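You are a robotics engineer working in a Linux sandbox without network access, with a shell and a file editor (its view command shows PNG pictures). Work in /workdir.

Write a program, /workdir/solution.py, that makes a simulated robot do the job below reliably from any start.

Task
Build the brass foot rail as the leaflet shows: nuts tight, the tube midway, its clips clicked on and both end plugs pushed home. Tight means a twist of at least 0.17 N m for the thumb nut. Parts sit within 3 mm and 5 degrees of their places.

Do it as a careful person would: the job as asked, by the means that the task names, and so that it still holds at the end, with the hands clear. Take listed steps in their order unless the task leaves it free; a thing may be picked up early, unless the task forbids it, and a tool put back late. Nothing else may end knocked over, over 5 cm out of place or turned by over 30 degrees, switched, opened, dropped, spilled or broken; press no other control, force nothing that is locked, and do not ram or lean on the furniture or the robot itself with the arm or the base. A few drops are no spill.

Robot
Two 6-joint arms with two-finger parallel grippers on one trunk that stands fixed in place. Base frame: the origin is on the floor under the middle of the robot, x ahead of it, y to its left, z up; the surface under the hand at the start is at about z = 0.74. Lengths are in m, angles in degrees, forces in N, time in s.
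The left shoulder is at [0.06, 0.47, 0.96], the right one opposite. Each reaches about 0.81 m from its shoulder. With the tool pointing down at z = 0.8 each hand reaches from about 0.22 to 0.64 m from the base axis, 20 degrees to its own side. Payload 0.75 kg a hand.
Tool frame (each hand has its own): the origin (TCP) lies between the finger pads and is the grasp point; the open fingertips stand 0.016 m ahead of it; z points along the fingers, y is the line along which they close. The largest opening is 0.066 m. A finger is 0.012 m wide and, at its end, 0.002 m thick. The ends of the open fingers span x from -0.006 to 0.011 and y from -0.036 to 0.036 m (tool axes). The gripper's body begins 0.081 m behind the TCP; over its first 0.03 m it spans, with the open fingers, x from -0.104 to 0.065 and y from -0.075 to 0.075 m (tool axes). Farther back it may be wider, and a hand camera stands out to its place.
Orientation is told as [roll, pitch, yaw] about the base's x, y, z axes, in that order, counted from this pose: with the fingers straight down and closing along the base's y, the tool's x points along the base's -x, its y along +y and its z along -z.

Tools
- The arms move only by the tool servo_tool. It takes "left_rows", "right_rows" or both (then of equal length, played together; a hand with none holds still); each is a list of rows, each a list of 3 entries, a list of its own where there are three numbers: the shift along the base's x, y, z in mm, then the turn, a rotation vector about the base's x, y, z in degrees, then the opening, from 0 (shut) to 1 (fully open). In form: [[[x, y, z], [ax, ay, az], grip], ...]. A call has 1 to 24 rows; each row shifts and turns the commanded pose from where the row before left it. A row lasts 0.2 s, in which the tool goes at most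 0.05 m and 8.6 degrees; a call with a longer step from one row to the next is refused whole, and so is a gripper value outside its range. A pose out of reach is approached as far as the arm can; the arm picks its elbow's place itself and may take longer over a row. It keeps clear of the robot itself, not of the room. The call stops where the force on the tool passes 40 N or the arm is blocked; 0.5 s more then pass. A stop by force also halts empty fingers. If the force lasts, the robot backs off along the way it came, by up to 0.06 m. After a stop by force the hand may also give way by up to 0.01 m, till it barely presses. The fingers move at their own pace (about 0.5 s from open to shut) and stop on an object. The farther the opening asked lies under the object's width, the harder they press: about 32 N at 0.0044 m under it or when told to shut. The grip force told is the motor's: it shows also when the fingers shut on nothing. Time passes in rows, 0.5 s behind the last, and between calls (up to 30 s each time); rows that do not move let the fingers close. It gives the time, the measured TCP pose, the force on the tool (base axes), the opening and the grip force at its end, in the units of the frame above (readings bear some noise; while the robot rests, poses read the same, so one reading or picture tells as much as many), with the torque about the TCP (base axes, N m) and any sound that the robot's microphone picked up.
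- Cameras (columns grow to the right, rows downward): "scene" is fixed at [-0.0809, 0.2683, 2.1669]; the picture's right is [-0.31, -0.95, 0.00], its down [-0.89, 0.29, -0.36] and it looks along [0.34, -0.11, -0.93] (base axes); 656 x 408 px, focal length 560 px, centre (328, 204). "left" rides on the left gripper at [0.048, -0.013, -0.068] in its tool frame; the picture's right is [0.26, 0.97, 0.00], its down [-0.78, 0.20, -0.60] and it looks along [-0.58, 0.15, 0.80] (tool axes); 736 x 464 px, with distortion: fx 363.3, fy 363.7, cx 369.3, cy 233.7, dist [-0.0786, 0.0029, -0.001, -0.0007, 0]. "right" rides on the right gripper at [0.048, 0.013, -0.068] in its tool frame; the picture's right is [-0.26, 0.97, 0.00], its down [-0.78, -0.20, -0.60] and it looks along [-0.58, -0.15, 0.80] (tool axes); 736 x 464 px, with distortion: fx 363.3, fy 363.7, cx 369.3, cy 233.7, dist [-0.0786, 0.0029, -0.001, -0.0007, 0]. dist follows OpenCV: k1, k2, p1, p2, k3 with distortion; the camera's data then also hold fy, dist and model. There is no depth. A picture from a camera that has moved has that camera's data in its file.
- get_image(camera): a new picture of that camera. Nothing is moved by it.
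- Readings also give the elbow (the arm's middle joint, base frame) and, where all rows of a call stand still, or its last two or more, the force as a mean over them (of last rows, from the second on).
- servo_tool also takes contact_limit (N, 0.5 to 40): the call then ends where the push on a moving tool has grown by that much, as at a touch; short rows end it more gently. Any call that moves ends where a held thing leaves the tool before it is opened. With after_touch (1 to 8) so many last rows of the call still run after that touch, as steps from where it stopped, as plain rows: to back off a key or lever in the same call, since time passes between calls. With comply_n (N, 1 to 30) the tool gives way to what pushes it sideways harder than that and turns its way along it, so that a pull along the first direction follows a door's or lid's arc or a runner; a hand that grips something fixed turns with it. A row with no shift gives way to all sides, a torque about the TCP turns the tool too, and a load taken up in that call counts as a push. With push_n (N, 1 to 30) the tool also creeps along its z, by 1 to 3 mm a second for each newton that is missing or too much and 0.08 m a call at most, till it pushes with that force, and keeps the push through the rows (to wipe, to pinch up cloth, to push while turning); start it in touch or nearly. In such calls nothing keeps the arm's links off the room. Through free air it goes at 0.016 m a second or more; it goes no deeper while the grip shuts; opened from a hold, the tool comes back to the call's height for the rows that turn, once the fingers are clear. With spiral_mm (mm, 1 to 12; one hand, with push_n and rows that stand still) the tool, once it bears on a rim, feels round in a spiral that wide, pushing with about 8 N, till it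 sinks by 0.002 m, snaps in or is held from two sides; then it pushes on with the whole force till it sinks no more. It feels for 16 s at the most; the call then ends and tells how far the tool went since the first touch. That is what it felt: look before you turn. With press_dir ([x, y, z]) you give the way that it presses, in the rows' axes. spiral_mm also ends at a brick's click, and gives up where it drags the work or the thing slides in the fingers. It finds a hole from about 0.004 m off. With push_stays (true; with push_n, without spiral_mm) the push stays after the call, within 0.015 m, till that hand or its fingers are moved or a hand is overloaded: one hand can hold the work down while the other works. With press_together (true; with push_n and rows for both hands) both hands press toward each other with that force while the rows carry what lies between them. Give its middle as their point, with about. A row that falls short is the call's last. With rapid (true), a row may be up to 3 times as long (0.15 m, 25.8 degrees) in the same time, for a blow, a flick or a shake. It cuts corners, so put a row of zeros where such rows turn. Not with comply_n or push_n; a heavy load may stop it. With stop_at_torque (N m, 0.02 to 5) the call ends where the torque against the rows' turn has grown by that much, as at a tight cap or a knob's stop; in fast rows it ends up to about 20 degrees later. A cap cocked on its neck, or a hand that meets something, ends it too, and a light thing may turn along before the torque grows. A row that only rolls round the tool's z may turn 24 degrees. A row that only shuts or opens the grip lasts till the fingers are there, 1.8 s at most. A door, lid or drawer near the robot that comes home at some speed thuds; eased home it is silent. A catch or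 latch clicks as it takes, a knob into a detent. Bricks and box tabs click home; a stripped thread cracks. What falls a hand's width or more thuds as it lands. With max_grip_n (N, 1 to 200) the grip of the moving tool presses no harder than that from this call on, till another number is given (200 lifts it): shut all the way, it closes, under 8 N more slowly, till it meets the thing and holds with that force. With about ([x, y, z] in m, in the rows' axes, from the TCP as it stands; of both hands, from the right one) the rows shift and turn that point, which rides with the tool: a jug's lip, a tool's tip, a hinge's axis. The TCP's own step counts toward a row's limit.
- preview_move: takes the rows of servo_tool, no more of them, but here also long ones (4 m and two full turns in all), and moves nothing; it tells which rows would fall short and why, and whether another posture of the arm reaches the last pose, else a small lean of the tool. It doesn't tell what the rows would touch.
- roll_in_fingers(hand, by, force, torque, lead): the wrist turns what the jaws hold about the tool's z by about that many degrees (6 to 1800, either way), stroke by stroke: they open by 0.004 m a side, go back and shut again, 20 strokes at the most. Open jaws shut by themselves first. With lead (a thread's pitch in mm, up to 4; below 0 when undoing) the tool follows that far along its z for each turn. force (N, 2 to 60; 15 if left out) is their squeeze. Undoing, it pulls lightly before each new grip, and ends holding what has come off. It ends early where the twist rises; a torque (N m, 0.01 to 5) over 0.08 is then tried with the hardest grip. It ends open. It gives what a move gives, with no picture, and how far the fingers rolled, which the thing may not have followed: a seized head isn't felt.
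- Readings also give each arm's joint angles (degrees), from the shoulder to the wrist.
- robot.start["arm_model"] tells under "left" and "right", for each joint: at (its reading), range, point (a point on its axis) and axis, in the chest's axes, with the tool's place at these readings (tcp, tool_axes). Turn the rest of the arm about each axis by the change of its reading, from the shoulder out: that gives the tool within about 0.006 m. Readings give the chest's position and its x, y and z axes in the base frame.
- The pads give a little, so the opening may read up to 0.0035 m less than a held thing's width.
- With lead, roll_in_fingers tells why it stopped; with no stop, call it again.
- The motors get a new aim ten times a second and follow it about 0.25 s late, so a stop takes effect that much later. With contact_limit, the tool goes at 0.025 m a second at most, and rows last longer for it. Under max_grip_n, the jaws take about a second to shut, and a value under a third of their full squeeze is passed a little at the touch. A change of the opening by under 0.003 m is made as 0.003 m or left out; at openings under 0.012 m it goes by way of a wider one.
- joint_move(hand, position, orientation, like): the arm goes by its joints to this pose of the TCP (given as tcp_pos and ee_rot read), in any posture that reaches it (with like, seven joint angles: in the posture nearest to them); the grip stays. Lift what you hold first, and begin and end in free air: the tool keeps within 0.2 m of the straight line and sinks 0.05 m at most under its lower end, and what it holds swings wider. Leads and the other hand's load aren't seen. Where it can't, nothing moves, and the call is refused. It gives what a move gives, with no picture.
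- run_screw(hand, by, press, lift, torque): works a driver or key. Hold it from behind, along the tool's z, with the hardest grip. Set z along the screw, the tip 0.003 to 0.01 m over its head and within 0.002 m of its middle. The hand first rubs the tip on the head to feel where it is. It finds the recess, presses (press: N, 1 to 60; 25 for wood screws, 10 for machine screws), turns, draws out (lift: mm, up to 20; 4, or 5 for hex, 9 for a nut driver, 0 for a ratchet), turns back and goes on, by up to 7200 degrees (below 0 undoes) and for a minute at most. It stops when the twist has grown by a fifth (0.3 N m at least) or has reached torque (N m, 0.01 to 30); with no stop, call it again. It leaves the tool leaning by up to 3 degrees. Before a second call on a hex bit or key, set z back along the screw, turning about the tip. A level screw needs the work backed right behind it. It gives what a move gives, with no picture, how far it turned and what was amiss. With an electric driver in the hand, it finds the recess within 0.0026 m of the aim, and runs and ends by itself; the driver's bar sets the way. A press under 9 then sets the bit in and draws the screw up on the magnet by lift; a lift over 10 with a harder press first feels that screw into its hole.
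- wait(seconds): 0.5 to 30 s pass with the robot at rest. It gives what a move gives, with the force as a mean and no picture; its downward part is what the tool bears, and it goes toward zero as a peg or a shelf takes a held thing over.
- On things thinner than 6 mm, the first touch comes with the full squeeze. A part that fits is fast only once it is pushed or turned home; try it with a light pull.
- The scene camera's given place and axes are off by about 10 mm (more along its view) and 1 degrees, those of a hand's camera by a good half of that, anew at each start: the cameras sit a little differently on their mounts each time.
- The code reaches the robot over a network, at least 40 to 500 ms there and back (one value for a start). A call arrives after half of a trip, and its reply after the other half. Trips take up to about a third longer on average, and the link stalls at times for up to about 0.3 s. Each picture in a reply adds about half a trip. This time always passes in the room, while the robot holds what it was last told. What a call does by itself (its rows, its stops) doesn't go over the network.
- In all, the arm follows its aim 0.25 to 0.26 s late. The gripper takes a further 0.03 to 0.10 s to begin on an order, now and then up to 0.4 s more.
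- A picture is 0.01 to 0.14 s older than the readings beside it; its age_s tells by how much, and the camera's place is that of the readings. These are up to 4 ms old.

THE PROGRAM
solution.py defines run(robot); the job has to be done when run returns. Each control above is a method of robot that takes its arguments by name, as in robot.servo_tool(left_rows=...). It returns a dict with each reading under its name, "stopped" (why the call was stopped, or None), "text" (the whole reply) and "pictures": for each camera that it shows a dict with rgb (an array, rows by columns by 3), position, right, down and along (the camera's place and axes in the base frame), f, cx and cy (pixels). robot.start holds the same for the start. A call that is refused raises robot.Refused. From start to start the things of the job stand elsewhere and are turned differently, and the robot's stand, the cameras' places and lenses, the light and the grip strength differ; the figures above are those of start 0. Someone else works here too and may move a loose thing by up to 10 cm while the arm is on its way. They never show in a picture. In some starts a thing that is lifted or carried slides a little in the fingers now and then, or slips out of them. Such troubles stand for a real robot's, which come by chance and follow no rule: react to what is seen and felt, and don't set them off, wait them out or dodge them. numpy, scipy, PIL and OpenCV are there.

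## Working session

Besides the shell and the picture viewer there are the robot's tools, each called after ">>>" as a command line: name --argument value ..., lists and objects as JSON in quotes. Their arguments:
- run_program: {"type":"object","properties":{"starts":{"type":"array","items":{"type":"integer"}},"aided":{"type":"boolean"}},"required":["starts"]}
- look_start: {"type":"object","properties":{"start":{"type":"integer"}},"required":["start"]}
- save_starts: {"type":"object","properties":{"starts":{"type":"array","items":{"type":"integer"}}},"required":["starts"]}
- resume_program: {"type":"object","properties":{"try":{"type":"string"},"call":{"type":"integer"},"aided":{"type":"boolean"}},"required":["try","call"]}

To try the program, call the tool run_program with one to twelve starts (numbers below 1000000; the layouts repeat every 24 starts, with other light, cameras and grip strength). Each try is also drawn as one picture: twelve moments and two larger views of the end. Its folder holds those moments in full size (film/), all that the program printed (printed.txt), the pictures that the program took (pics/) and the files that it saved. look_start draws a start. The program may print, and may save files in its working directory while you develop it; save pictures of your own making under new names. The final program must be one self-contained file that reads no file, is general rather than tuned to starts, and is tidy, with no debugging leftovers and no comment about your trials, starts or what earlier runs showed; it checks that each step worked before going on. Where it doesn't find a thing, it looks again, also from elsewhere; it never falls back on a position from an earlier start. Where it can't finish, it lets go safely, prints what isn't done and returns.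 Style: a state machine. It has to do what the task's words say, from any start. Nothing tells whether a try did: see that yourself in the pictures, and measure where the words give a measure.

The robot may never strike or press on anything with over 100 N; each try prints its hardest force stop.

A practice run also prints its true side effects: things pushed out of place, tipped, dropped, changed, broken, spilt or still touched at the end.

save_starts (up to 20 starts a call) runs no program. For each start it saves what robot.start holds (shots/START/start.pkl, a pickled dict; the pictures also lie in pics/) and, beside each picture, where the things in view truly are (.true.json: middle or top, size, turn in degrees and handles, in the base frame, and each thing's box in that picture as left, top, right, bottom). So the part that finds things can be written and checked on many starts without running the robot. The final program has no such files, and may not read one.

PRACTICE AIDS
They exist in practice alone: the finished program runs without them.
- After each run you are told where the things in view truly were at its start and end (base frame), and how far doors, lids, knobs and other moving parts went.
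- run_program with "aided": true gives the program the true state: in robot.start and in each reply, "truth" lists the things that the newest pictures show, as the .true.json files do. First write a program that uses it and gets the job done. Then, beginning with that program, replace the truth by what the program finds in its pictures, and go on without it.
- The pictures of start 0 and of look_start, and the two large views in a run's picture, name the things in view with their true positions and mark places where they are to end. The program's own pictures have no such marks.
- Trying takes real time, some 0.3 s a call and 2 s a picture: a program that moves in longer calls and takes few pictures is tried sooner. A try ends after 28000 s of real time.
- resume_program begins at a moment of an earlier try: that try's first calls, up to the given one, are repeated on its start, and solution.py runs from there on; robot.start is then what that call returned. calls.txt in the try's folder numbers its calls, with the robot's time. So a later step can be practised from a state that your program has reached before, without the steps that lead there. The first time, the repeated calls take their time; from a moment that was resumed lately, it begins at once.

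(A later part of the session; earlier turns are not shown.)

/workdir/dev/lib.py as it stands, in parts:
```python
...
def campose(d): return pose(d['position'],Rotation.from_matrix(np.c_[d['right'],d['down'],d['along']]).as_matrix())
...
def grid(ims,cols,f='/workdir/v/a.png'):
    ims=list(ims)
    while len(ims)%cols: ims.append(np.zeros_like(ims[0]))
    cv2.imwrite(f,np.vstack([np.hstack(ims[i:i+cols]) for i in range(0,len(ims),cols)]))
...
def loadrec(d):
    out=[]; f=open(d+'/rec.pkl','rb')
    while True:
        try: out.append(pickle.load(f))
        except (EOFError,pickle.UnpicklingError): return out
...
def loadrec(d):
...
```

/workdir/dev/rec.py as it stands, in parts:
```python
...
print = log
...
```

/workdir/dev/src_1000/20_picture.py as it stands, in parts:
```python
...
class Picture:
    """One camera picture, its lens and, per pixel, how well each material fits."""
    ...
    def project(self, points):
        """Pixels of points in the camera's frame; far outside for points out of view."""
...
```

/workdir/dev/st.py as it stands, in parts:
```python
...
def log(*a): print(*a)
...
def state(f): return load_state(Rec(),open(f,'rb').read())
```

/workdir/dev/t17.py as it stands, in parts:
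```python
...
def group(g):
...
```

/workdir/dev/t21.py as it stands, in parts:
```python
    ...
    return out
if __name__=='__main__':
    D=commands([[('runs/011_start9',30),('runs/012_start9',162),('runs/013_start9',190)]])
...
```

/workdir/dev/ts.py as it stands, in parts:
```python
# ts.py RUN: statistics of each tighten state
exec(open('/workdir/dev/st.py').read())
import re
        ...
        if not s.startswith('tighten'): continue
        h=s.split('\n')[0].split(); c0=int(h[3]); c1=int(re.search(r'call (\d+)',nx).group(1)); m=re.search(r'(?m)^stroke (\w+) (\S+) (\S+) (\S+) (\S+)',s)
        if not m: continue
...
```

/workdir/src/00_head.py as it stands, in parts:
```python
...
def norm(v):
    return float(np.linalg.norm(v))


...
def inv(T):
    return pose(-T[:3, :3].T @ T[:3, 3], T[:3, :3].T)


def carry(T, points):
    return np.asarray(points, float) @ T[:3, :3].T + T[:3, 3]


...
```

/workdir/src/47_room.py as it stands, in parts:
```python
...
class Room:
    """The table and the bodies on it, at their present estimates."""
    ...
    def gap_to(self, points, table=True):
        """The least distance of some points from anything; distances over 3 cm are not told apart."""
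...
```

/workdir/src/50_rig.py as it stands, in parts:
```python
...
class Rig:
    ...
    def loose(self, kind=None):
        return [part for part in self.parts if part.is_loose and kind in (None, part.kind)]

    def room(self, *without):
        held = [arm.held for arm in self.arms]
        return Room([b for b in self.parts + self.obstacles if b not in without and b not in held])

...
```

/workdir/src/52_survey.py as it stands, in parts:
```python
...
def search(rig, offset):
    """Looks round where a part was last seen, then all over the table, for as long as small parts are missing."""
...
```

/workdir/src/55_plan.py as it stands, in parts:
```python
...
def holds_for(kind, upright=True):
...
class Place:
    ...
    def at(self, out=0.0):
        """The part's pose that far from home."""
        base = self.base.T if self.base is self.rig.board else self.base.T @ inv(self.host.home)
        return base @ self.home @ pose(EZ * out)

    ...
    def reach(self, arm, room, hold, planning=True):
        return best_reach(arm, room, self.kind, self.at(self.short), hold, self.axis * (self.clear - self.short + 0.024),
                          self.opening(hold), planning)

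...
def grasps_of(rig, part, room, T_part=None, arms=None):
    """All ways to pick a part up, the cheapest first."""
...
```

```bash
cd /workdir && for s in 20 21 22 9; do echo "--- $s"; grep -E "^DROP|^SKIP|FLIPPED|^[a-z_]+: |^leg|  new |^placed" runs/035_start$s/log.txt | tail -14 | cut -c1-150 | uniq; done; for s in 1 7 13 6 12; do echo "--- $s"; grep -E "^DROP|^SKIP|FLIPPED|^[a-z_]+: |  new nut" runs/035_start$s/log.txt | awk '/^DROP nut/{f=1} f' | grep -v "slipped out" | cut -c1-150 | uniq | head -18; done; echo --- 11;  grep -E "^DROP|^SKIP|FLIPPED|^[a-z_]+: |^leg|  new br|sighted br" runs/035_start11/log.txt | tail -22 | cut -c1-150 | uniq
```

```text
--- 20
  new nut 0.78 [ 671.91 -200.22  739.99] [ 0. -0.  1.] [([0.665, -0.197, 0.746], -175.0, 0, [0.74, 0.752])]
  new nut 0.42 [ 706.28 -554.13  740.  ] [ 0. -0.  1.] []
leg nut [ 0.71 -0.55  0.74] right 24 22 3.7 [ 0.26 -0.03  0.74]
fetch: the nut is not where it was
leg nut [ 0.67 -0.2   0.74] right -24 22 4.7 [0.27 0.   0.74]
leg nut [ 0.27 -0.    0.74] left 0 22 0.0 None
placed nut [([0.51, 0.155, 0.798], -60.0, 0, [0.792, 0.804])]
fetch: no nut can be picked up
SKIP nut [([0.562, 0.25, 0.768], 11.0, 0, [0.762, 0.774]), ([0.51, -0.115, 0.798], 106.0, 0, [0.792, 0.804]), ([0.51, -0.015, 0.798], 4.0, 0, [0.792, 
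--- 21
fetch: the clip slipped out of the fingers
  new clip 0.73 [548.66 454.35 739.99] [0. 0. 1.] [([0.547, 0.454, 0.757], -12.0, 0, [0.74, 0.774])]
leg clip [0.55 0.45 0.74] left 12 56 3.9 [0.25 0.   0.74]
leg clip [0.25 0.   0.74] right 24 56 1.1 None
leg clip [0.35 0.17 0.74] left 0 24 2.5 None
DROP clip after 0.104 at [-0.15  0.1   0.13] None
insert: the clip slipped out of the fingers
  new clip 0.65 [343.04 166.99 751.65] [-1.    0.03  0.06] [([0.325, 0.166, 0.752], -166.0, 90, [0.74, 0.764])]
fetch: no clip can be picked up
SKIP clip [([0.325, 0.166, 0.752], -166.0, 90, [0.74, 0.764]), ([0.509, -0.066, 0.84], -90.0, 0, [0.823, 0.858])]
--- 22
insert: the nut slipped out of the fingers
  new nut 0.83 [260.29 189.82 740.  ] [0. 0. 1.] [([0.257, 0.188, 0.746], 45.0, 0, [0.74, 0.752])]
  new nut 0.57 [493.62 158.08 795.94] [-0.    1.    0.04] []
leg nut [0.49 0.16 0.8 ] left -51 22 4.8 None
fetch: the fingers missed the nut
leg nut [0.26 0.19 0.74] left 12 22 0.2 None
placed nut [([0.51, 0.155, 0.798], -45.0, 0, [0.792, 0.804])]
fetch: no nut can be picked up
SKIP nut [([0.51, -0.015, 0.798], -106.0, 0, [0.792, 0.804]), ([0.51, -0.115, 0.798], 80.0, 0, [0.792, 0.804]), ([0.51, 0.155, 0.798], -45.0, 0, [0.79
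--- 9
  new nut 0.55 [415.63 -66.44 772.82] [-0.02  1.    0.05] [([0.414, -0.12, 0.768], -142.0, 0, [0.762, 0.774]), ([0.421, -0.058, 0.772], -90.0, 90, [0.
placed nut [([0.46, -0.065, 0.798], -13.0, 0, [0.792, 0.804])]
leg nut [0.23 0.01 0.74] left -12 22 0.4 None
DROP nut after 0.245 at [-0.07  0.06  0.11] thud
insert: the nut slipped out of the fingers
leg nut [ 0.42 -0.07  0.77] left 46 22 3.7 None
placed nut []
fetch: no nut can be picked up
SKIP nut [([0.384, 0.066, 0.746], -18.0, 0, [0.74, 0.752]), ([0.46, -0.065, 0.798], -13.0, 0, [0.792, 0.804]), ([0.46, 0.105, 0.792], -163.0, 180, [0.
--- 1
DROP nut after 0.037 at [-0.12 -0.17  0.04] None
  new nut 0.85 [ 383.21 -305.84  740.  ] [ 0. -0.  1.] [([0.385, -0.302, 0.746], 62.0, 0, [0.74, 0.752])]
DROP nut after 0.147 at [-0.17 -0.    0.1 ] None
  new nut 0.73 [ 327.01 -138.8   790.99] [ 0.16 -0.    0.99] [([0.327, -0.135, 0.795], -168.0, 11, [0.787, 0.804])]
DROP nut after 0.245 at [0.   0.09 0.08] None
  new nut 0.77 [514.   -48.74 785.68] [0.01 0.   1.  ] [([0.51, -0.045, 0.798], 62.0, 0, [0.792, 0.804])]
fetch: no nut can be picked up
SKIP nut [([0.51, -0.215, 0.798], -167.0, 0, [0.792, 0.804]), ([0.51, -0.045, 0.798], 62.0, 0, [0.792, 0.804]), ([0.51, -0.315, 0.798], 31.0, 0, [0.79
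--- 7
DROP nut after 0.194 at [-0.15 -0.2   0.11] None
  new nut 0.79 [ 456.85 -271.77  740.  ] [ 0. -0.  1.] [([0.441, -0.272, 0.746], 72.0, 0, [0.74, 0.752]), ([0.403, -0.264, 0.75], -85.0, 90, [0.736, 0
  new nut 0.42 [ 446.82 -270.    749.96] [0.02 0.99 0.12] [([0.441, -0.272, 0.746], 72.0, 0, [0.74, 0.752]), ([0.403, -0.264, 0.75], -85.0, 90, [0.736
DROP nut after 0.155 at [-0.06 -0.03  0.09] None
  new nut 0.72 [ 532.93 -100.29  761.59] [0.53 0.06 0.85] [([0.511, -0.102, 0.768], -120.0, 0, [0.762, 0.774])]
  new nut 0.44 [ 188.89 -254.66  754.35] [-0.02  0.98 -0.17] []
DROP nut after 0.183 at [-0.03  0.07  0.1 ] None
  new nut 0.73 [481.28 -31.6  740.  ] [0. 0. 1.] [([0.465, -0.032, 0.746], -117.0, 0, [0.74, 0.752])]
fetch: the nut is not where it was
  new nut 0.45 [555.31  50.44 789.18] [-0.06  0.72  0.69] [([0.56, 0.005, 0.798], -147.0, 0, [0.792, 0.804])]
fetch: no nut can be picked up
SKIP nut [([0.56, -0.165, 0.798], -121.0, 0, [0.792, 0.804]), ([0.56, 0.005, 0.798], -147.0, 0, [0.792, 0.804]), ([0.56, -0.265, 0.798], -19.0, 0, [0.
--- 13
DROP nut after 0.216 at [-0.03 -0.34  0.11] thud
fetch: the nut is not where it was
  new nut 0.63 [ 609.98 -173.44  751.85] [-0.    1.   -0.07] [([0.602, -0.168, 0.75], 9.0, 90, [0.737, 0.764])]
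DROP nut after 0.239 at [-0.14  0.    0.09] None
  new nut 0.45 [402.36  69.61 791.3 ] [ 0.16  0.73 -0.67] [([0.412, 0.063, 0.746], 100.0, 180, [0.74, 0.752])]
  new nut 0.76 [420.24  63.89 739.98] [-0.  0.  1.] [([0.412, 0.063, 0.746], 100.0, 180, [0.74, 0.752])]
  new nut 0.82 [496.69 356.72 740.01] [0. 0. 1.] [([0.487, 0.356, 0.746], -143.0, 0, [0.74, 0.752])]
DROP nut after 0.22 at [-0.03  0.08  0.1 ] None
  new nut 0.78 [545.01  94.49 760.01] [ 0. -0.  1.] [([0.535, 0.095, 0.768], 48.0, 0, [0.762, 0.774])]
  new nut 0.58 [ 655.36 -540.    751.66] [-0.01  1.   -0.  ] []
fetch: the fingers missed the nut
  new nut 0.56 [500.12  99.68 749.68] [-0.01  1.   -0.03] [([0.493, 0.101, 0.75], 91.0, 90, [0.736, 0.765])]
fetch: the nut is not where it was
  new nut 0.64 [ 602.26 -166.02  764.1 ] [ 0.62  0.73 -0.3 ] [([0.602, -0.168, 0.75], 9.0, 90, [0.737, 0.764])]
fetch: the fingers missed the nut
  new nut 0.57 [ 643.58 -166.39  749.59] [0.   1.   0.04] [([0.633, -0.172, 0.75], -8.0, 90, [0.736, 0.765])]
  new nut 0.72 [ 461.28 -271.03  748.98] [0.01 1.   0.01] [([0.452, -0.277, 0.75], -1.0, 90, [0.74, 0.761])]
fetch: the hand does not get to where it is sent
--- 6
DROP nut after 0.038 at [-0.09 -0.21  0.04] None
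  new nut 0.81 [ 484.88 -186.28  740.  ] [0. 0. 1.] [([0.479, -0.189, 0.746], 163.0, 0, [0.74, 0.752])]
  new nut 0.55 [ 660.42 -136.93  751.14] [ 0.    0.99 -0.1 ] [([0.661, -0.144, 0.746], 127.0, 0, [0.74, 0.752])]
DROP nut after 0.213 at [-0.04 -0.12  0.16] None
  new nut 0.73 [ 539.25 -110.41  833.1 ] [ 0. -0.  1.] [([0.56, -0.165, 0.798], 65.0, 0, [0.792, 0.804]), ([0.533, -0.114, 0.839], -179.0, 0, [0.833, 
DROP nut after 0.03 at [-0.23  0.15  0.04] None
  new nut 0.73 [338.28 160.27 740.01] [0. 0. 1.] [([0.333, 0.158, 0.746], 42.0, 0, [0.74, 0.752])]
  new nut 0.55 [549.01 110.   796.99] [-0.    1.    0.07] []
fetch: the fingers missed the nut
  new nut 0.46 [559.95 109.3  796.63] [-0.    1.    0.09] []
  new nut 0.7 [ 667.41 -141.14  739.99] [ 0. -0.  1.] [([0.661, -0.144, 0.746], 127.0, 0, [0.74, 0.752])]
fetch: the fingers missed the nut
DROP nut after 0.052 at [ 0.09 -0.17  0.05] None
  new nut 0.48 [ 662.68 -135.56  752.52] [-0.    0.99 -0.1 ] [([0.663, -0.143, 0.746], 127.0, 0, [0.74, 0.752])]
fetch: no nut can be picked up
SKIP nut [([0.56, -0.165, 0.798], 65.0, 0, [0.792, 0.804]), ([0.56, 0.105, 0.798], 55.0, 0, [0.792, 0.804]), ([0.56, -0.065, 0.798], -163.0, 0, [0.792
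--- 12
DROP nut after 0.137 at [-0.19 -0.07  0.1 ] thud
  new nut 0.46 [ 210.7  -182.16  750.96] [ 0.01  0.98 -0.19] []
fetch: the fingers missed the nut
  new nut 0.83 [ 377.01 -261.96  740.  ] [-0.  0.  1.] [([0.376, -0.26, 0.746], -131.0, 0, [0.74, 0.752])]
DROP nut after 0.027 at [-0.23  0.18  0.04] None
  new nut 0.78 [274.01  47.39 740.  ] [0. 0. 1.] [([0.273, 0.049, 0.746], 93.0, 0, [0.74, 0.752])]
  new nut 0.49 [454.77  16.12 814.86] [-0.49  0.43  0.75] []
  new nut 0.51 [488.43 -27.42 796.44] [ 0.03  1.   -0.08] []
  new nut 0.52 [488.75 -15.32 797.48] [ 0.  1. -0.] []
  new nut 0.56 [488.26  41.66 797.47] [ 0.02  1.   -0.  ] []
fetch: the nut is not where it was
  new nut 0.48 [496.39 -31.71 788.49] [0.29 0.91 0.31] []
fetch: no nut can be picked up
SKIP nut [([0.376, -0.26, 0.746], -131.0, 0, [0.74, 0.752]), ([0.51, -0.215, 0.798], 3.0, 0, [0.792, 0.804]), ([0.51, -0.315, 0.798], -134.0, 0, [0.79
--- 11
  sighted bracket 0.66 [626.52 457.88 740.  ] [0. 0. 1.]
leg block [0.62 0.46 0.74] left 0 50 0.5 None
leg bracket [ 0.45 -0.29  0.74] right 33 24 1.3 None
DROP bracket after 0.026 at [-0.06 -0.43  0.06] None
fetch: the bracket slipped out of the fingers
  sighted bracket 1.0 [ 439.91 -288.98  740.  ] [0. 0. 1.]
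  new bracket 0.78 [ 440.5  -288.23  740.01] [-0. -0.  1.] [([0.432, -0.299, 0.766], -90.0, 0, [0.74, 0.792])]
  sighted bracket 0.75 [ 439.19 -271.12  788.58] [-0.71  0.   -0.71]
leg bracket [ 0.44 -0.29  0.74] right 24 24 1.3 None
leg bracket [ 0.35 -0.18  0.74] right 0 24 3.1 [0.27 0.03 0.74]
DROP bracket after 0.045 at [-0.16 -0.31  0.08] None
fetch: the bracket slipped out of the fingers
  sighted bracket 0.96 [ 348.45 -182.08  740.  ] [0. 0. 1.]
  new bracket 0.78 [ 349.18 -181.24  740.  ] [ 0. -0.  1.] [([0.343, -0.192, 0.766], -91.0, 0, [0.74, 0.792])]
fetch: no bracket can be picked up
```

```bash
cd /workdir && cat dev/lib.py | head -70; cat dev/replay.py; cat dev/st.py; cat dev/ep.py | head -50
```

```text
import glob,pickle,sys,time
for _f in sorted(glob.glob('/workdir/src/*.py')): exec(compile(open(_f).read(),_f,'exec'))
np.set_printoptions(suppress=True,linewidth=200,precision=2)
def campose(d): return pose(d['position'],Rotation.from_matrix(np.c_[d['right'],d['down'],d['along']]).as_matrix())
def draw(pic,outlines,sc=2,crop=None,rot=True):
    im=cv2.resize(pic.rgb[:,:,::-1].astype(np.uint8),None,fx=sc,fy=sc,interpolation=cv2.INTER_CUBIC)
    P=[]
    for o in outlines:
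        if o.picture is not pic: continue
        px=o.now(); P.append(px)
        tr=getattr(o,'trust',o.weight)/o.weight
        for p,t in zip(px,tr):
            c=(0,255,0) if t>.5 else (0,0,255)
            cv2.circle(im,tuple(np.round(((p+.5)*sc-.5)*16).astype(int)),int(16*(.6 if sc<3 else 1)),c,-1,cv2.LINE_AA,4)
    if crop and P:
        P=np.vstack(P); c=((P.min(0)+P.max(0))/2*sc).astype(int)
        x=int(np.clip(c[0]-crop[0]//2,0,im.shape[1]-crop[0])); y=int(np.clip(c[1]-crop[1]//2,0,im.shape[0]-crop[1]))
        im=im[y:y+crop[1],x:x+crop[0]]
    return cv2.rotate(im,cv2.ROTATE_180) if rot else im
def grid(ims,cols,f='/workdir/v/a.png'):
    ims=list(ims)
    while len(ims)%cols: ims.append(np.zeros_like(ims[0]))
    cv2.imwrite(f,np.vstack([np.hstack(ims[i:i+cols]) for i in range(0,len(ims),cols)]))
def colours(pic):
    g=np.stack(np.meshgrid(np.arange(4,pic.width,12),np.arange(4,pic.height,12)),-1).reshape(-1,2)
    T=pic.camera.T; d,s,_=cast([],T[:3,3],pic.rays(g)@T[:3,:3].T); pic.sort_colours(g[s==TABLE])
KIND={'oak block':'block','rail bracket':'bracket','brass tube':'tube','end plug':'plug','thumb nut':'nut','saddle clip':'clip'}
def truepose(t):
    k=KIND[t['name']]
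    return flat_pose(t['centre'][0],t['centre'][1],t['foot_top_z'][0],t['yaw']*DEG+(np.pi/2 if k=='tube' else 0))

def toolpose(r,h): return pose(r[h+'_tcp_pos'],Rotation.from_euler('xyz',r[h+'_ee_rot'],degrees=True).as_matrix()@TOOL_DOWN)
def loadrec(d):
    out=[]; f=open(d+'/rec.pkl','rb')
    while True:
        try: out.append(pickle.load(f))
        except (EOFError,pickle.UnpicklingError): return out
def withrgb(d,n,c,p):
    import os
    return {**p,'rgb':cv2.imread(f'{d}/pics/{n:03d}_{c}.png')[:,:,::-1]}
def loadrec(d):
    import os
    out=[]; f=open(d+'/rec.pkl','rb'); files={c:sorted(glob.glob(f'{d}/pics/*_{c}.png'),key=lambda s:int(os.path.basename(s).split('_')[0])) for c in ('left','right','scene')}; k={c:0 for c in files}
    while True:
        try: e=pickle.load(f)
        except (EOFError,pickle.UnpicklingError): return out
        for c,p in e[2].get('pictures',{}).items():
            p['file']=files[c][k[c]] if k[c]<len(files[c]) else None; k[c]+=1
        out.append(e)
def withrgb(p): return {**p,'rgb':cv2.imread(p['file'])[:,:,::-1]}
# replay.py RUNDIR [exp.py ...]: runs the current src + experiment on the recorded replies; MEAS list gets (call, picture, outlines, found)
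import sys,os,glob,pickle
os.makedirs('/tmp/rp',exist_ok=True)
exec(open('/workdir/dev/lib.py').read())
def log(*a):
    if VERB: print(*a)
VERB=True
class End(Exception): pass
class Replay:
    class Refused(Exception): pass
    def __init__(s,d):
        s.R=[e for e in loadrec(d) if e[0]!='note']; s.n=0; s.i=0; s.truth=None; s.start=s.fix(s.R[0][2])
    def fix(s,r):
        r=dict(r); s.truth=r.get('truth',s.truth)
        if 'pictures' in r: r['pictures']={c:withrgb(p) if p['file'] else p for c,p in r['pictures'].items()}
        return r
    def __getattr__(s,n):
        def f(**a):
            s.n+=1; s.i+=1
            if s.i>=len(s.R) or s.R[s.i][0]!=n: raise End(f'{s.i} {n}')
            if 'refused' in s.R[s.i][2]: raise s.Refused(s.R[s.i][2]['refused'])
            return s.fix(s.R[s.i][2])
        return f
    def note(s,**a): pass
MEAS=[]
def replay(d,files,hook=None,state=None):
    g=globals()
    exec(open('/workdir/dev/aided.py').read(),g)
    if state:
        import zlib,base64; g['STATE']=base64.b85encode(zlib.compress(open(state,'rb').read()))
    for f in files: exec(compile(open(f).read(),f,'exec'),g)
    g['save_state']=lambda rig,name:None
    rb=Replay(os.path.abspath(d)); old=Rig.measure
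    def measure(self,picture,bodies,*a,**k):
        if hook: hook(self,rb,picture,bodies,'before')
        f=old(self,picture,bodies,*a,**k)
        if hook: hook(self,rb,picture,bodies,f)
        return f
    Rig.measure=measure
    try: run(rb)
    except (End,Trouble) as e: print('end',repr(e))
    Rig.measure=old
exec(open('/workdir/dev/lib.py').read())
exec(open('/workdir/dev/aided.py').read())
def log(*a): print(*a)
class Rec:
    truth=None
    class Refused(Exception): pass
def state(f): return load_state(Rec(),open(f,'rb').read())
# ep.py: replays run dirs with their own solution.py and stores each see_hold call (state before, picture, refs, truth) -> /tmp/ep/<run>.pkl
import sys,os,glob,pickle,io,zlib
d=os.path.abspath(sys.argv[1]); os.makedirs('/tmp/ep',exist_ok=True); os.makedirs('/tmp/rp',exist_ok=True)
L={}; exec(open('/workdir/dev/lib.py').read(),L)
src=open(d+'/solution.py').read(); src=src[:src.index('# ---- dev recorder')]
G={'__name__':'sol'}; os.chdir('/tmp/rp'); exec(compile(src,'sol','exec'),G); G['log']=lambda *a:None; G['print']=G['log']
class End(Exception): pass
class Rec:
    class Refused(Exception): pass
    def __init__(s):
        s.R=[e for e in L['loadrec'](d) if e[0]!='note']; s.n=0; s.truth=None; s.start=s.fix(s.R[0][2])
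    def fix(s,r):
        r=dict(r); s.truth=r.get('truth',s.truth)
        if 'pictures' in r: r['pictures']={c:L['withrgb'](p) if p['file'] else p for c,p in r['pictures'].items()}
        return r
    def __getattr__(s,n):
        def f(**a):
            if s.n>=s.stop: raise End(f'{s.n} {n}')
            if s.R[s.n+1][0]!=n and n!='get_image': return s.fix([e for e in s.R[:s.n+1] if 'left_tcp_pos' in e[2] and e[0]!='get_image'][-1][2])
            while s.R[s.n+1][0]!=n:
                s.n+=1
                if s.n>=s.stop: raise End(f'{s.n} {n}')
                if 'refused' not in s.R[s.n][2]: s.rig.take(s.R[s.n][2])
            s.n+=1
            if 'refused' in s.R[s.n][2]: raise s.Refused(s.R[s.n][2]['refused'])
            return s.fix(s.R[s.n][2])
        return f
    def note(s,**a): pass
G['Rec']=Rec; G['save_state']=lambda *a:None
rb=Rec(); out=[]
def dump(obj,rig):
    keep=rig.reply; rig.reply={k:v for k,v in keep.items() if k not in('pictures','truth')}
    b=io.BytesIO(); G['_P'](b).dump(obj); rig.reply=keep; return zlib.compress(b.getvalue())
def wrap(name):
    old=G[name]
    def new(rig,picture,*a):
        arm=picture.camera.parent
        blob=dump((rig,arm,a),rig); r=old(rig,picture,*a)
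        out.append(dict(what=name,call=rb.n,blob=blob,held=None if arm.held is None else (id(arm.held),arm.held.kind),result=r if name!='observe' else None))
        return r
    G[name]=new
for n in ('see_hold','observe','see_seat'): wrap(n)
ns=sorted(int(f.split('_')[-1][:-4]) for f in glob.glob(d+'/state_*.pkl'))+[len(rb.R)-1]
for a,b in zip(ns,ns[1:]):
    if d.endswith('19') and a>150: break
    job,state=G['load_state'](rb,open(f'{d}/state_{a}.pkl','rb').read()); rb.stop=b; rb.rig=job.rig
    try:
        if state and state!='tighten': job.step(state)
    except End as e: print('end',state,a,b,e)
print(d,len(out),rb.n,len(rb.R))
```

```bash
cd /workdir && cat src/20_picture.py; sed -n 60,246p src/30_model.py
```

```text
# ---------------------------------------------------------------- pictures

def step_up(x, low, high):
    return np.clip((x - low) / (high - low), 0, 1)


class Picture:
    """One camera picture, its lens and, per pixel, how well each material fits."""

    def __init__(self, data, camera):
        self.camera = camera
        self.rgb = data["rgb"].astype(np.float32)
        self.height, self.width = self.rgb.shape[:2]
        self.focal = np.array([data["f"], data.get("fy", data["f"])], float)
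        self.centre = np.array([data["cx"], data["cy"]], float) - 0.5
        self.dist = np.asarray(data.get("dist", np.zeros(5)), float)
        self.material, self.shadow, self.edges = None, None, {}

    def project(self, points):
        """Pixels of points in the camera's frame; far outside for points out of view."""
        z = np.maximum(points[:, 2], 1e-4)
        x, y = points[:, 0] / z, points[:, 1] / z
        k1, k2, p1, p2, k3 = self.dist
        r2 = np.minimum(x * x + y * y, 2.5)
        gain = 1 + r2 * (k1 + r2 * (k2 + r2 * k3))
        return np.c_[x * gain + 2 * p1 * x * y + p2 * (r2 + 2 * x * x),
                     y * gain + 2 * p2 * x * y + p1 * (r2 + 2 * y * y)] * self.focal + self.centre

    def rays(self, pixels):
        flat = (np.asarray(pixels, float).reshape(-1, 1, 2) - self.centre) / self.focal
        flat = cv2.undistortPoints(flat, np.eye(3), self.dist)[:, 0]
        return unit(np.c_[flat, np.ones(len(flat))])

    def grid(self, cell):
        columns, rows = (np.arange(size // cell) * cell + (cell - 1) / 2 for size in (self.width, self.height))
        return np.stack(np.meshgrid(columns, rows), -1).reshape(-1, 2)

    def inside(self, pixels, margin=0):
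        return ((pixels >= margin) & (pixels <= np.array([self.width, self.height]) - 1 - margin)).all(-1)

    def sort_colours(self, on_table):
        """Tells the materials by their hue against that of the table, seen at these pixels."""
        smooth = cv2.GaussianBlur(self.rgb, (0, 0), 0.9)
        level = np.log(smooth + 6)
        light, red, yellow = level.mean(2), level[..., 0] - level[..., 1], level[..., 1] - level[..., 2]
        u, v = on_table.astype(int).T
        seen = np.c_[light[v, u], red[v, u], yellow[v, u]]
        wood = (seen[:, 0] > 4.0) & (seen[:, 2] > 0.09) & (seen[:, 2] < 0.45)
        usual = np.array([4.7, 0.15, 0.24])
        if wood.sum() > 20:
            usual = np.median(seen[wood], 0)
            usual = np.median(seen[wood & (np.abs(seen[:, 2] - usual[2]) <= 0.07)].tolist() + [usual], 0)
        light, red, yellow = (level - np.float32(base) for level, base in zip((light, red, yellow), usual))
        glare = step_up(smooth[..., 0], 225, 245) * step_up(-red, 0.0, 0.05)
        self.shadow = shadow = step_up(-light, 0.7, 1.2)
        table = np.maximum(step_up(-np.hypot(red, yellow), -0.13, -0.07), 0.7 * shadow)
        walnut = np.maximum(step_up(-yellow, 0.06, 0.13) * step_up(-light, -0.1, 0.2) * step_up(red, -0.1, -0.04),
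                            0.7 * shadow)
        oak = step_up(yellow + red, 0.08, 0.16) * step_up(-yellow, -0.5, -0.35) * step_up(red, 0.0, 0.05) * (1 - 0.7 * shadow)
        brass = np.maximum(step_up(yellow, 0.07, 0.16) * (1 - 0.3 * shadow), glare)
        steel = step_up(-red, 0.03, 0.07) * step_up(-yellow, 0.09, 0.16) * step_up(light, -1.1, -0.7)
        black = step_up(-light, 0.2, 0.6) * step_up(-yellow, 0.03, 0.12)
        paper = step_up(light, 0.08, 0.22) * step_up(-yellow, 0.08, 0.15)
        self.material = np.stack([(255 * m).astype(np.uint8)
                                  for m in (table, walnut, oak, brass, steel, black, paper, 1 - black, np.ones_like(light))])

    def share(self, layer, pixels, maps=None):
        """How well each pixel fits the material given for it, or its value in a layer of other maps."""
        u = np.clip(pixels[..., 0] + 0.5, 0, self.width - 1).astype(int)
        v = np.clip(pixels[..., 1] + 0.5, 0, self.height - 1).astype(int)
        return (self.material if maps is None else maps)[layer, v, u] * np.float32(1 / 255)

    def edge_maps(self, pace):
        """For eight directions across an edge, how clear an edge lies within half a pace of each pixel."""
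        size = 2 * int(pace / 2) + 1
        if not self.edges:
            smooth = cv2.GaussianBlur(self.rgb, (0, 0), 0.8)
            slopes = [cv2.Sobel(smooth, -1, *axis, scale=0.25) for axis in ((1, 0), (0, 1))]
            mix = np.float32([[1 / 3, 1, 0.58], [1 / 3, -1, 0.58], [1 / 3, 0, -1.15]])
            u, v = (slope @ mix for slope in slopes)
            uu, uv, vv = ((a * b) @ np.ones(3, np.float32) for a, b in ((u, u), (u, v), (v, v)))
            strength = np.sqrt(np.hypot(uu - vv, 2 * uv))
            clear = np.tanh(np.maximum(strength - 2.5, 0) / (6 + 0.08 * (smooth @ mix[:, 0])))
            clear *= step_up(strength / (cv2.dilate(strength, np.ones((5, 5), np.uint8)) + 1e-3), 0.4, 0.8)
            direction = np.arctan2(2 * uv, uu - vv)
            self.edges[1] = np.array([(255 * clear * step_up(np.cos(direction - np.float32(k * np.pi / 4)), 0.3, 0.85)).astype(np.uint8)
                                      for k in range(8)])
        if size not in self.edges:
            self.edges[size] = np.array([cv2.dilate(m, np.ones((size, size), np.uint8)) for m in self.edges[1]])
        return self.edges[size]

    def edges_across(self, outline, reach):
        """The best few colour edges along each outline normal: offsets and their merits."""
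        offsets = np.arange(-reach - 1.5, reach + 1.6, 0.5)
        normal = outline.normal[:, None]
        line = outline.pixels[:, None] + offsets[None, :, None] * normal
        along = normal[..., ::-1] * [1, -1]
        colour = sum(cv2.remap(self.rgb, (line + k * along).astype(np.float32), None, cv2.INTER_LINEAR,
                               borderMode=cv2.BORDER_REPLICATE) for k in (-1.5, -0.5, 0.5, 1.5)) / 4
        change = colour[:, 4:] - colour[:, :-4]
        grey = change.mean(2)
        strength = np.sqrt(grey ** 2 + 2 * ((change - grey[..., None]) ** 2).sum(2))
        before, middle, after = strength[:, :-2], strength[:, 1:-1], strength[:, 2:]
        line, level = line[:, 3:-3], colour[:, 3:-3].mean(2)
        merit = np.tanh(np.maximum(middle - 2.5, 0) / (6 + 0.08 * level))
        merit *= (middle >= before) & (middle > after) & self.inside(line, 2)
        merit *= 0.25 + 0.75 * self.share(outline.inner[:, None], line - 2.2 * normal)
        merit *= 0.25 + 0.75 * self.share(outline.outer[:, None], line + 2.2 * normal)
        exact = offsets[3:-3] + 0.25 * (after - before) / np.maximum(2 * middle - before - after, 1e-6)
        best = np.argsort(-merit, 1)[:, :6]
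        return np.take_along_axis(exact, best, 1), np.take_along_axis(merit, best, 1)

        eye = inv(to_camera)[:3, 3]
        view = unit(eye - shape.points)
        a, b = (shape.side_a * view).sum(1), (shape.side_b * view).sum(1)
        rim = (a > 0) != (b > 0)
        k = np.flatnonzero((rim | (shape.sharp & (np.minimum(a, b) > 0.08))) & shape.exact)
        local = carry(to_camera, shape.points[k])
        pixels = picture.project(local)
        keep = picture.inside(pixels, 4) & (local[:, 2] > 0.02)
        k, local, pixels = k[keep], local[keep], pixels[keep]
        outward = unit(shape.side_a[k] + shape.side_b[k])
        ahead = picture.project(local + shape.tangents[k] @ to_camera[:3, :3].T * 1e-4) - pixels
        normal = unit(ahead[:, ::-1] * [1, -1])
        aside = picture.project(local + outward @ to_camera[:3, :3].T * 1e-4) - pixels
        normal *= np.where((normal * aside).sum(1) < 0, -1, 1)[:, None]
        cell = np.c_[pixels // spacing, np.arctan2(normal[:, 1], normal[:, 0]) // 0.8, rim[k]]
        first = np.unique(cell, axis=0, return_index=True)[1]
        first = first[np.linalg.norm(ahead[first], axis=1) * local[first, 2] > 0.25e-4 * picture.focal[0]]
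        k, self.pixels, self.normal = k[first], pixels[first], normal[first]
        self.k, self.points, self.rim = k, shape.points[k], rim[k]
        self.inner, self.outer = shape.point_stuff[k], np.full(len(k), ANY)
        if len(k):
            self.drop_hidden(carry(T, self.points + outward[first] * 2e-4), others)
        self.weight = np.where(self.rim, 1.0, 0.5)

    def drop_hidden(self, probes, others):
        picture = self.picture
        camera = picture.camera.T
        eye = camera[:3, 3]
        far = np.linalg.norm(probes - eye, axis=1)
        rays = np.r_[unit(probes - eye), picture.rays(self.pixels + 3 * self.normal) @ camera[:3, :3].T,
                     picture.rays(self.pixels - 2 * self.normal) @ camera[:3, :3].T]
        depth, stuff, who = (part.reshape(3, -1) for part in cast(others, eye, rays))
        foreign = who[1:] != id(self.body)
        keep = (depth[0] > far - 1e-4) & ~(foreign & (depth[1:] < far - 0.02)).any(0)
        self.outer = np.where(self.rim | (depth[1] < far + 0.01), stuff[1], ANY)
        if self.body.shape.material == BLACK:
            self.outer[self.outer != BLACK] = NOT_BLACK
        self.inner = np.where(depth[2] < far + 0.01, stuff[2], ANY)
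        for name in ("k", "points", "pixels", "normal", "rim", "inner", "outer"):
            setattr(self, name, getattr(self, name)[keep])

    def suits(self, k, shifts, pace):
        """How well the edges at points k and the colours on both their sides agree, for each set of pixel shifts."""
        picture, normal = self.picture, self.normal[k]
        pixels = self.pixels[k].astype(np.float32) + shifts
        off = (max(2.2, 0.7 * pace) * normal).astype(np.float32)
        direction = np.round(np.arctan2(normal[:, 1], normal[:, 0]) * 8 / np.pi).astype(int) % 8
        fit = 2 * picture.share(direction, pixels, picture.edge_maps(pace))
        for own, other, at in ((self.inner[k], self.outer[k], pixels - off), (self.outer[k], self.inner[k], pixels + off)):
            fit = fit + picture.share(own, at) * (own != ANY) - 0.5 * picture.share(other, at) * (other != ANY) * (other != own)
        return (fit * picture.inside(pixels)).mean(1)

    def found(self):
        """The share of the edges that were found. A loose part may have slid along its edges, so it needs them all round."""
        seen, due = ((self.normal.T * weight) @ self.normal for weight in (self.trust, self.weight))
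        weakest = np.linalg.eigvals(np.linalg.solve(due + np.eye(2), seen + 0.4 * np.eye(2))).real.min()
        return float(min(self.trust.sum() / self.weight.sum(), 1.5 * weakest if self.body.is_loose else 1.0))

    def now(self):
        """The pixels at the present estimate."""
        return self.picture.project(carry(inv(self.picture.camera.T) @ self.body.T, self.points))

    def slopes(self, normal):
        camera = self.picture.camera
        T = camera.T
        points = carry(self.body.T, self.points)
        local = carry(inv(T), points)
        pixels = self.picture.project(local)
        gradient = np.stack([((self.picture.project(local + e * 1e-5) - pixels) * normal).sum(1)
                             for e in np.eye(3)], 1) @ T[:3, :3].T * 1e5
        return self.body.slopes(points, gradient) - camera.slopes(points, gradient)


def cast(bodies, eye, rays):
    """Distance to and material of what each ray meets first: a body or the table's plane."""
    depth = np.where(rays[:, 2] < -1e-3, (TABLE_Z - 3e-4 - eye[2]) / np.minimum(rays[:, 2], -1e-3), 9.0)
    stuff = np.where(on_table(eye + rays * depth[:, None]), TABLE, ANY)
    who = np.full(len(rays), -1)
    for body in bodies:
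        T = body.T
        d, s = body.shape.cast(carry(inv(T), eye), rays @ T[:3, :3])
        stuff = np.where(d < depth, s, stuff)
        who = np.where(d < depth, id(body), who)
        depth = np.minimum(d, depth)
    return depth, stuff, who


def on_table(points):
    return (points[..., 0] > 0.2) & (points[..., 0] < 0.82) & (np.abs(points[..., 1]) < 0.63)


class Model:
    """A Kalman filter over the poses of hands, cameras and parts, updated by picture edges."""

    def __init__(self):
        self.x, self.P, self.spare = np.zeros(0), np.zeros((0, 0)), []

    def grow(self, size):
        if size == 6 and self.spare:
            return self.spare.pop()
        self.x, self.P = np.pad(self.x, (0, size)), np.pad(self.P, (0, size))
        return np.arange(len(self.x) - size, len(self.x))

    def solve(self, start, J, residual, weight):
        """One Gauss-Newton step from the present state, with the prior at start."""
        A = (J * weight[:, None]).T @ J
        b = J.T @ (weight * (residual + J @ (self.x - start)))
        self.x = start + np.linalg.solve(np.eye(len(b)) + self.P @ A, self.P @ b)
        return A

    def slide(self, outline, start):
        """Moves the estimate to where a shifted, turned and scaled outline suits the colours best."""
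        k = np.flatnonzero(outline.rim | (outline.inner != outline.outer))
        if len(k) < 12:
            return None
        J = [outline.slopes(np.tile(e, (len(outline.points), 1))) for e in np.eye(2)]
        middle = outline.pixels.mean(0)
        arm = outline.pixels - middle
        size = np.sqrt((arm ** 2).sum(1).mean())
        modes = [(1 + 0 * arm[:, 0], 0 * arm[:, 0]), (0 * arm[:, 0], 1 + 0 * arm[:, 0]),
                 (-arm[:, 1] / size, arm[:, 0] / size), (arm[:, 0] / size, arm[:, 1] / size)]
        rows = np.array([(a @ J[0] + b @ J[1]) / len(arm) for a, b in modes])
        sigma = np.sqrt(np.einsum("ij,jk,ik->i", rows, self.P, rows))
        if sigma.max() < 2:
            return None
        k = k[np.linspace(0, len(k) - 1, min(len(k), 90)).astype(int)]
        field = np.array(modes, np.float32).transpose(0, 2, 1)
        best, reach = np.zeros((1, 4)), np.minimum(3 * sigma, [90, 90, 0.3 * size, 0.2 * size])
        pace = float(np.clip(reach[:2].max() / 10, 1.5, max(size / 5, 1.5)))
        while True:
            counts = np.minimum(reach / pace + 0.3, [22, 22, 2, 1] if reach[:2].max() > 3 * pace else 2).astype(int)
            steps = pace * np.array(list(itertools.product(*[range(-n, n + 1) for n in counts])))
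            grid = (best[:, None] + steps).reshape(-1, 4)
            score = np.concatenate([outline.suits(k, np.tensordot(part, field[:, k], 1), pace)
                                    for part in np.array_split(grid.astype(np.float32), 1 + len(grid) // 2000)])
            score -= 0.015 * ((grid / np.maximum(sigma, 1)) ** 2).sum(1)
            if pace <= 1.5:
                return outline, outline.pixels + np.tensordot(grid[score.argmax()], field, 1)
            best = []
            while len(best) < 3 and score.max() > -9:
                best.append(grid[score.argmax()])
                score[np.abs(grid - best[-1])[:, :2].max(1) < 1.5 * pace] = -9
            best, reach, pace = np.array(best), np.minimum(3 * sigma, pace), max(pace / 2.5, 1.5)

    def follow(self, start, aims):
        for _ in range(3):
            J, residual, weight = [], [], []
            for outline, aim in aims:
                for axis, e in enumerate(np.eye(2)):
                    J.append(outline.slopes(np.tile(e, (len(aim), 1))))
                    residual.append((aim - outline.now())[:, axis])
                    weight.append(np.full(len(aim), 1.0 / len(aim)))
            self.solve(start, np.vstack(J), np.concatenate(residual), np.concatenate(weight))

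    def fit(self, views, bodies, search=True):
        """Updates the state by the edges of (picture, body) pairs; gives each pair's share of edges found."""
        start = self.x.copy()
        aims = []
        for picture, body in views if search else ():
            aim = self.slide(Outline(picture, body, bodies, 5), start)
            if aim:
                aims.append(aim)
                self.follow(start, aims)
        A, found = 0, []
        for reach, sigmas in ((12, (5, 4, 3, 2.5)), (6, (2.5, 2, 1.5, 1.2)), (3.5, (1.0, 0.8, 0.7, 0.7))):
            outlines = [Outline(picture, body, bodies, 4) for picture, body in views]
            used = [o for o in outlines if len(o.points) >= 6]
            if not used:
                return [0.0] * len(views)
            for o in used:
                o.offsets, o.merits = o.picture.edges_across(o, reach)
                o.J = o.slopes(o.normal)
            for sigma in sigmas:
                residual, weight = [], []
                for o in used:
                    miss = o.offsets - ((o.now() - o.pixels) * o.normal).sum(1)[:, None]
                    like = o.merits ** 2 * np.exp(-0.5 * (miss / sigma) ** 2)
                    total = like.sum(1)
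                    residual.append((like * miss).sum(1) / (total + 1e-9))
                    o.trust = total / (total + 0.15) * o.weight
                    weight.append(o.trust / max(sigma, 1.0) ** 2 * min(1.0, 100 / o.weight.sum()))
                A = self.solve(start, np.vstack([o.J for o in used]), np.concatenate(residual), np.concatenate(weight))
            found = [o.found() if o in used else 0.0 for o in outlines]
        P = np.linalg.solve(np.eye(len(self.x)) + self.P @ A, self.P)
        self.P = (P + P.T) / 2
        return found
```

```bash
cd /workdir && cat > dev/crops.py <<'E'
# crops.py run:kind:cond ... -> v/a.png
exec(open('/workdir/dev/lib.py').read())
class C: pass
def crops(d,name,cond,n=6,size=.07,px=130):
    out=[]
    for i,(call,a,r) in enumerate(loadrec(d)):
        for c,p in r.get('pictures',{}).items():
            if c=='scene' or not p['file']: continue
            for t in r.get('truth',()):
                if t['name']==name and cond(t):
                    T=campose(p); l=carry(inv(T),[t['centre']]); 
                    pic=Picture({**p,'rgb':np.zeros((464,736,3))},None); u=pic.project(l)[0]
                    if l[0,2]>0 and 30<u[0]<700 and 30<u[1]<430: out.append((norm(l[0]),i,p['file'],u))
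    out.sort(key=lambda o:o[0]); idx=np.unique(np.linspace(0,len(out)*.6,n).astype(int)) if out else []
    ims=[]
    for k in idx:
        dist,i,f,u=out[k]; im=cv2.imread(f); h=size*363/dist/2+10; M=np.array([[px/2/h,0,-(u[0]-h)*px/2/h],[0,px/2/h,-(u[1]-h)*px/2/h]])
        im=cv2.rotate(cv2.warpAffine(im,M,(px,px),flags=cv2.INTER_CUBIC),cv2.ROTATE_180); cv2.putText(im,f'{d[-2:]} {i} {dist:.2f}',(2,10),0,.35,(0,0,255)); ims.append(im)
    return ims+[np.zeros((px,px,3),np.uint8)]*(n-len(ims))
if __name__=='__main__':
    ims=[]
    for s in (22,13,7,9): ims+=crops(f'runs/035_start{s}','thumb nut',lambda t:t['tilt']==90,7)
    for s in (17,6): ims+=crops(f'runs/035_start{s}','thumb nut',lambda t:t['tilt']==0 and t['centre'][0]>.6 and t['centre'][1]<-.1,7)
    grid(ims,7)
E
python3 dev/crops.py
```

```text
(no output)
```

View /workdir/v/a.png

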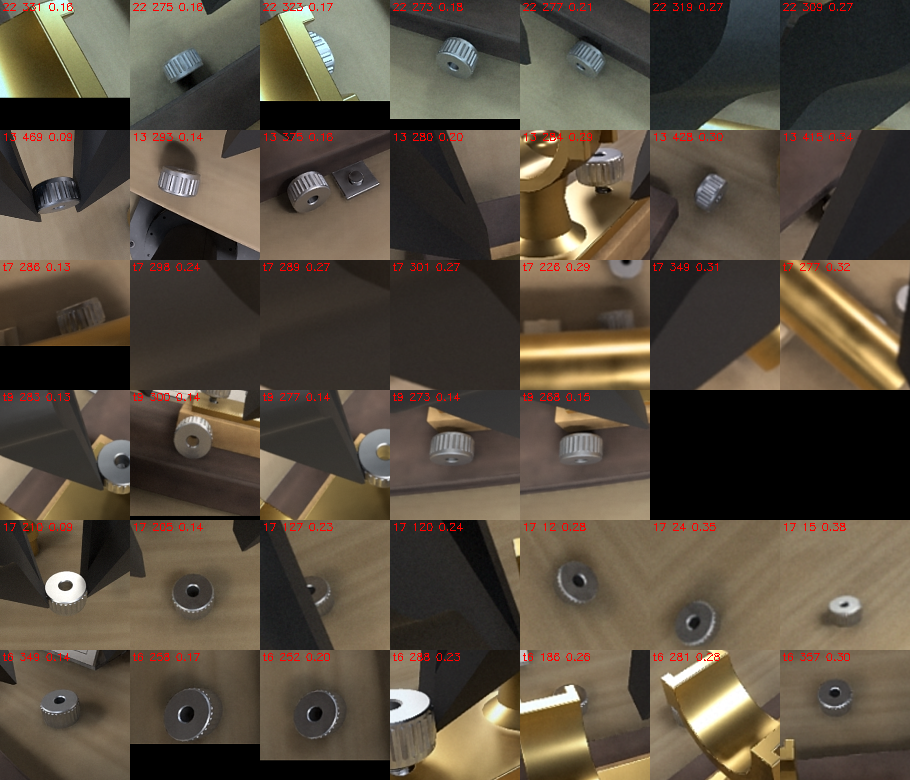

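```bash
cd /workdir && cat > dev/slips.py <<'E'
exec(open('/workdir/dev/lib.py').read())
import os
for d in sorted(glob.glob('runs/0[23]*_start*')):
    if d[5:8] not in ('029','030','032','033','034','035'): continue
    R=loadrec(d)
    for i,(n,a,r) in enumerate(R):
        if r.get('stopped') and 'left the tool' in r['stopped']:
            if d[5:8]=='035' and any(len(v)>3 and v[-3][2]>v[-1][2] for k,v in a.items() if k.endswith('rows')): continue
            h=[k[:-5] for k in a if k.endswith('rows')][0]
            j=i
            while j>0 and not (R[j][2].get(h+'_gripper_width',0)>R[i-1][2][h+'_gripper_width']+.004 and j<i): j-=1
            print(d[5:],i,h,'w %.3f'%R[i-1][2][h+'_gripper_width'],'pos',np.array(r[h+'_tcp_pos']),'grasped at',np.array(R[j+1][2][h+'_tcp_pos']),'dt %.1f'%(r['clock']-R[j+1][2]['clock']),r.get('heard'))
E
python3 dev/slips.py; ls -d runs/029* runs/030* runs/032* runs/033* runs/034* | wc -l
```

```text
029_start2 429 left w 0.028 pos [ 0.5  -0.04  0.82] grasped at [0.38 0.01 0.75] dt 228.9 None
029_start2 790 left w 0.027 pos [0.52 0.16 0.81] grasped at [0.27 0.18 0.76] dt 609.7 None
029_start2 873 left w 0.027 pos [0.5  0.13 0.81] grasped at [0.27 0.18 0.76] dt 818.7 None
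36Traceback (most recent call last):
  File "/workdir/dev/slips.py", line 11, in <module>
    while j>0 and not (R[j][2].get(h+'_gripper_width',0)>R[i-1][2][h+'_gripper_width']+.004 and j<i): j-=1
                                                         ~~~~~~~~~^^^^^^^^^^^^^^^^^^^^
KeyError: 'right_gripper_width'
```

```bash
cd /workdir && sed -i "s/R=loadrec(d)/R=[e for e in loadrec(d) if 'left_gripper_width' in e[2]]/; s/('029',/(/" dev/slips.py && python3 dev/slips.py
```

```text
033_start13 83 right w 0.024 pos [ 0.47 -0.19  0.86] grasped at [ 0.41 -0.24  0.78] dt 5.6 None
034_start12 109 right w 0.021 pos [ 0.43 -0.3   0.8 ] grasped at [ 0.43 -0.3   0.76] dt 2.3 None
034_start17 84 right w 0.024 pos [ 0.33 -0.12  0.86] grasped at [ 0.32 -0.22  0.78] dt 6.5 None
034_start17 410 left w 0.021 pos [0.54 0.29 0.86] grasped at [0.51 0.48 0.76] dt 6.7 None
035_start12 146 right w 0.021 pos [ 0.43 -0.3   0.8 ] grasped at [ 0.43 -0.3   0.76] dt 2.2 None
035_start13 137 right w 0.024 pos [ 0.3  -0.13  0.83] grasped at [ 0.3  -0.13  0.78] dt 2.2 None
035_start13 176 right w 0.020 pos [0.31 0.06 0.8 ] grasped at [0.31 0.06 0.76] dt 2.4 None
035_start13 240 left w 0.021 pos [0.49 0.36 0.8 ] grasped at [0.49 0.36 0.76] dt 2.1 None
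035_start23 196 right w 0.020 pos [ 0.51 -0.12  0.84] grasped at [ 0.46 -0.25  0.76] dt 15.6 None
035_start23 208 right w 0.021 pos [ 0.52 -0.12  0.86] grasped at [ 0.51 -0.12  0.81] dt 2.5 None
035_start23 217 right w 0.021 pos [ 0.52 -0.12  0.86] grasped at [ 0.51 -0.12  0.81] dt 2.5 None
035_start23 230 right w 0.022 pos [ 0.51 -0.12  0.85] grasped at [ 0.51 -0.12  0.81] dt 2.3 None
035_start23 243 right w 0.020 pos [ 0.51 -0.12  0.86] grasped at [ 0.51 -0.12  0.82] dt 2.1 None
035_start6 38 right w 0.021 pos [ 0.65 -0.14  0.8 ] grasped at [ 0.65 -0.14  0.76] dt 3.0 None
```

```bash
cd /workdir && cat > dev/why.py <<'E'
# why.py start: last 'fetch' state of run -> loose parts of the kind, grasps
exec(open('/workdir/dev/st.py').read())
import re
def laststate(d,what='fetch'):
    n=[int(re.search(r'call (\d+)',l).group(1)) for l in open(d+'/log.txt') if l.startswith('== '+what)][-1]
    return state(f'{d}/state_{n}.pkl')
if __name__=='__main__':
  for s in sys.argv[2:]:
    job,st=laststate(f'runs/{sys.argv[1]}_start{s}'); rig=job.rig; kind=job.place.kind
    print('---',s,kind,job.places.index(job.place),'board',rig.board.p.round(3))
    for p in rig.loose(kind):
        g=grasps_of(rig,p,rig.room(p))
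        print('  ',(p.p*1e3).round(),p.T[:3,2],'merit %.2f'%p.merit,'gap %.4f'%rig.room(p).gap_to(carry(p.T,p.shape.hull),False),len(g),[(l.arm.name[0],l.hold.lean,round(l.hold.width*1e3),round(l.cost,1)) for l in g[:4]])
    print('   takers',[(a.name[0],sum(job.place.reach(a,rig.room(),h)[0]<np.inf for h in holds_for(kind))) for a in rig.arms], 'loose',[(p.kind,*(p.p[:2]*1e3).round()) for p in rig.loose() if norm(p.p-job.place.at()[:3,3])<.1])
E
OMP_NUM_THREADS=1 python3 dev/why.py 035 11 21 22 20 9 1 7 6 12 17 13 2>&1 | sed 's/np.float64//g'
```

```text
--- 11 bracket 3 board [0.51 0.13 0.74]
   [ 349. -181.  740.] [-0. -0.  1.] merit 0.38 gap -0.0047 0 []
   takers [('l', 13), ('r', 0)] loose []
Traceback (most recent call last):
  File "/workdir/dev/why.py", line 10, in <module>
    print('---',s,kind,job.places.index(job.place),'board',rig.board.p.round(3))
                       ~~~~~~~~~~~~~~~~^^^^^^^^^^^
ValueError: <__main__.Place object at 0x7fcf4a31adb0> is not in list
```

```bash
cd /workdir && python3 - <<'E'
s=open('dev/why.py').read()
s=s.replace("n=[int(re.search(r'call (\\d+)',l).group(1)) for l in open(d+'/log.txt') if l.startswith('== '+what)][-1]","n=[int(re.search(r'call (\\d+)',l).group(1)) for l in open(d+'/log.txt').read().split('SKIP')[0].splitlines() if l.startswith('== '+what)][-1]")
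s=s.replace("job.places.index(job.place),","")
s=s.replace("'gap %.4f'%rig.room(p).gap_to(carry(p.T,p.shape.hull),False),","sorted((round(Room([b]).gap_to(carry(p.T,p.shape.hull),False)*1e3),b.kind) for b in rig.parts+rig.obstacles if b is not p)[:2],")
open('dev/why.py','w').write(s)
E
OMP_NUM_THREADS=1 python3 dev/why.py 035 11 21 22 20 9 1 7 6 12 17 13 2>&1 | sed 's/np.float64//g'
```

```text
--- 11 bracket board [0.51 0.13 0.74]
   [ 349. -181.  740.] [-0. -0.  1.] merit 0.38 [(-5, 'plug'), (30, 'block')] 0 []
   takers [('l', 13), ('r', 0)] loose []
--- 21 clip board [0.51 0.07 0.74]
   takers [('l', np.int64(16)), ('r', 0)] loose []
--- 22 nut board [0.52 0.07 0.74]
   takers [('l', np.int64(13)), ('r', 0)] loose []
--- 20 nut board [0.52 0.07 0.74]
   takers [('l', np.int64(13)), ('r', 0)] loose [('clip', (483.0), (330.0))]
--- 9 nut board [0.46 0.01 0.74]
   takers [('l', np.int64(13)), ('r', 0)] loose [('clip', (453.0), (276.0))]
--- 1 nut board [ 0.51 -0.14  0.74]
   [389. -25. 740.] [0. 0. 1.] merit 0.60 [(21, 'tube rests'), (30, 'block')] 13 [('l', -12, 22, 0.1), ('l', 12, 22, 0.2), ('r', -24, 22, (0.4)), ('r', 24, 22, 0.4)]
   takers [('l', 0), ('r', np.int64(12))] loose []
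--- 7 nut board [ 0.58 -0.08  0.74]
   takers [('l', np.int64(12)), ('r', 0)] loose []
--- 6 nut board [0.57 0.02 0.74]
   takers [('l', np.int64(13)), ('r', 0)] loose []
--- 12 nut board [ 0.51 -0.13  0.74]
   [ 376. -262.  740.] [-0.  0.  1.] merit 0.60 [(3, 'tube rests'), (22, 'tube')] 3 [('r', 12, 22, (1.8)), ('r', 0, 22, (2.0)), ('r', -12, 22, (2.1))]
   takers [('l', 0), ('r', 0)] loose []
--- 17 nut board [0.52 0.07 0.74]
   takers [('l', np.int64(13)), ('r', 0)] loose []
--- 13 nut board [0.57 0.07 0.74]
   [499.  99. 752.] [ 0.76  0.65 -0.04] merit 0.23 [(0, 'board'), (30, 'block')] 0 []
   [ 494. -554.  740.] [-0.  0.  1.] merit 0.03 [(30, 'block'), (30, 'block')] 12 [('r', 0, 22, 0.0), ('r', 24, 22, 0.3), ('r', -24, 22, 0.5), ('r', 33, 22, 0.6)]
   takers [('l', np.int64(12)), ('r', 0)] loose [('nut', (499.0), (99.0))]
```

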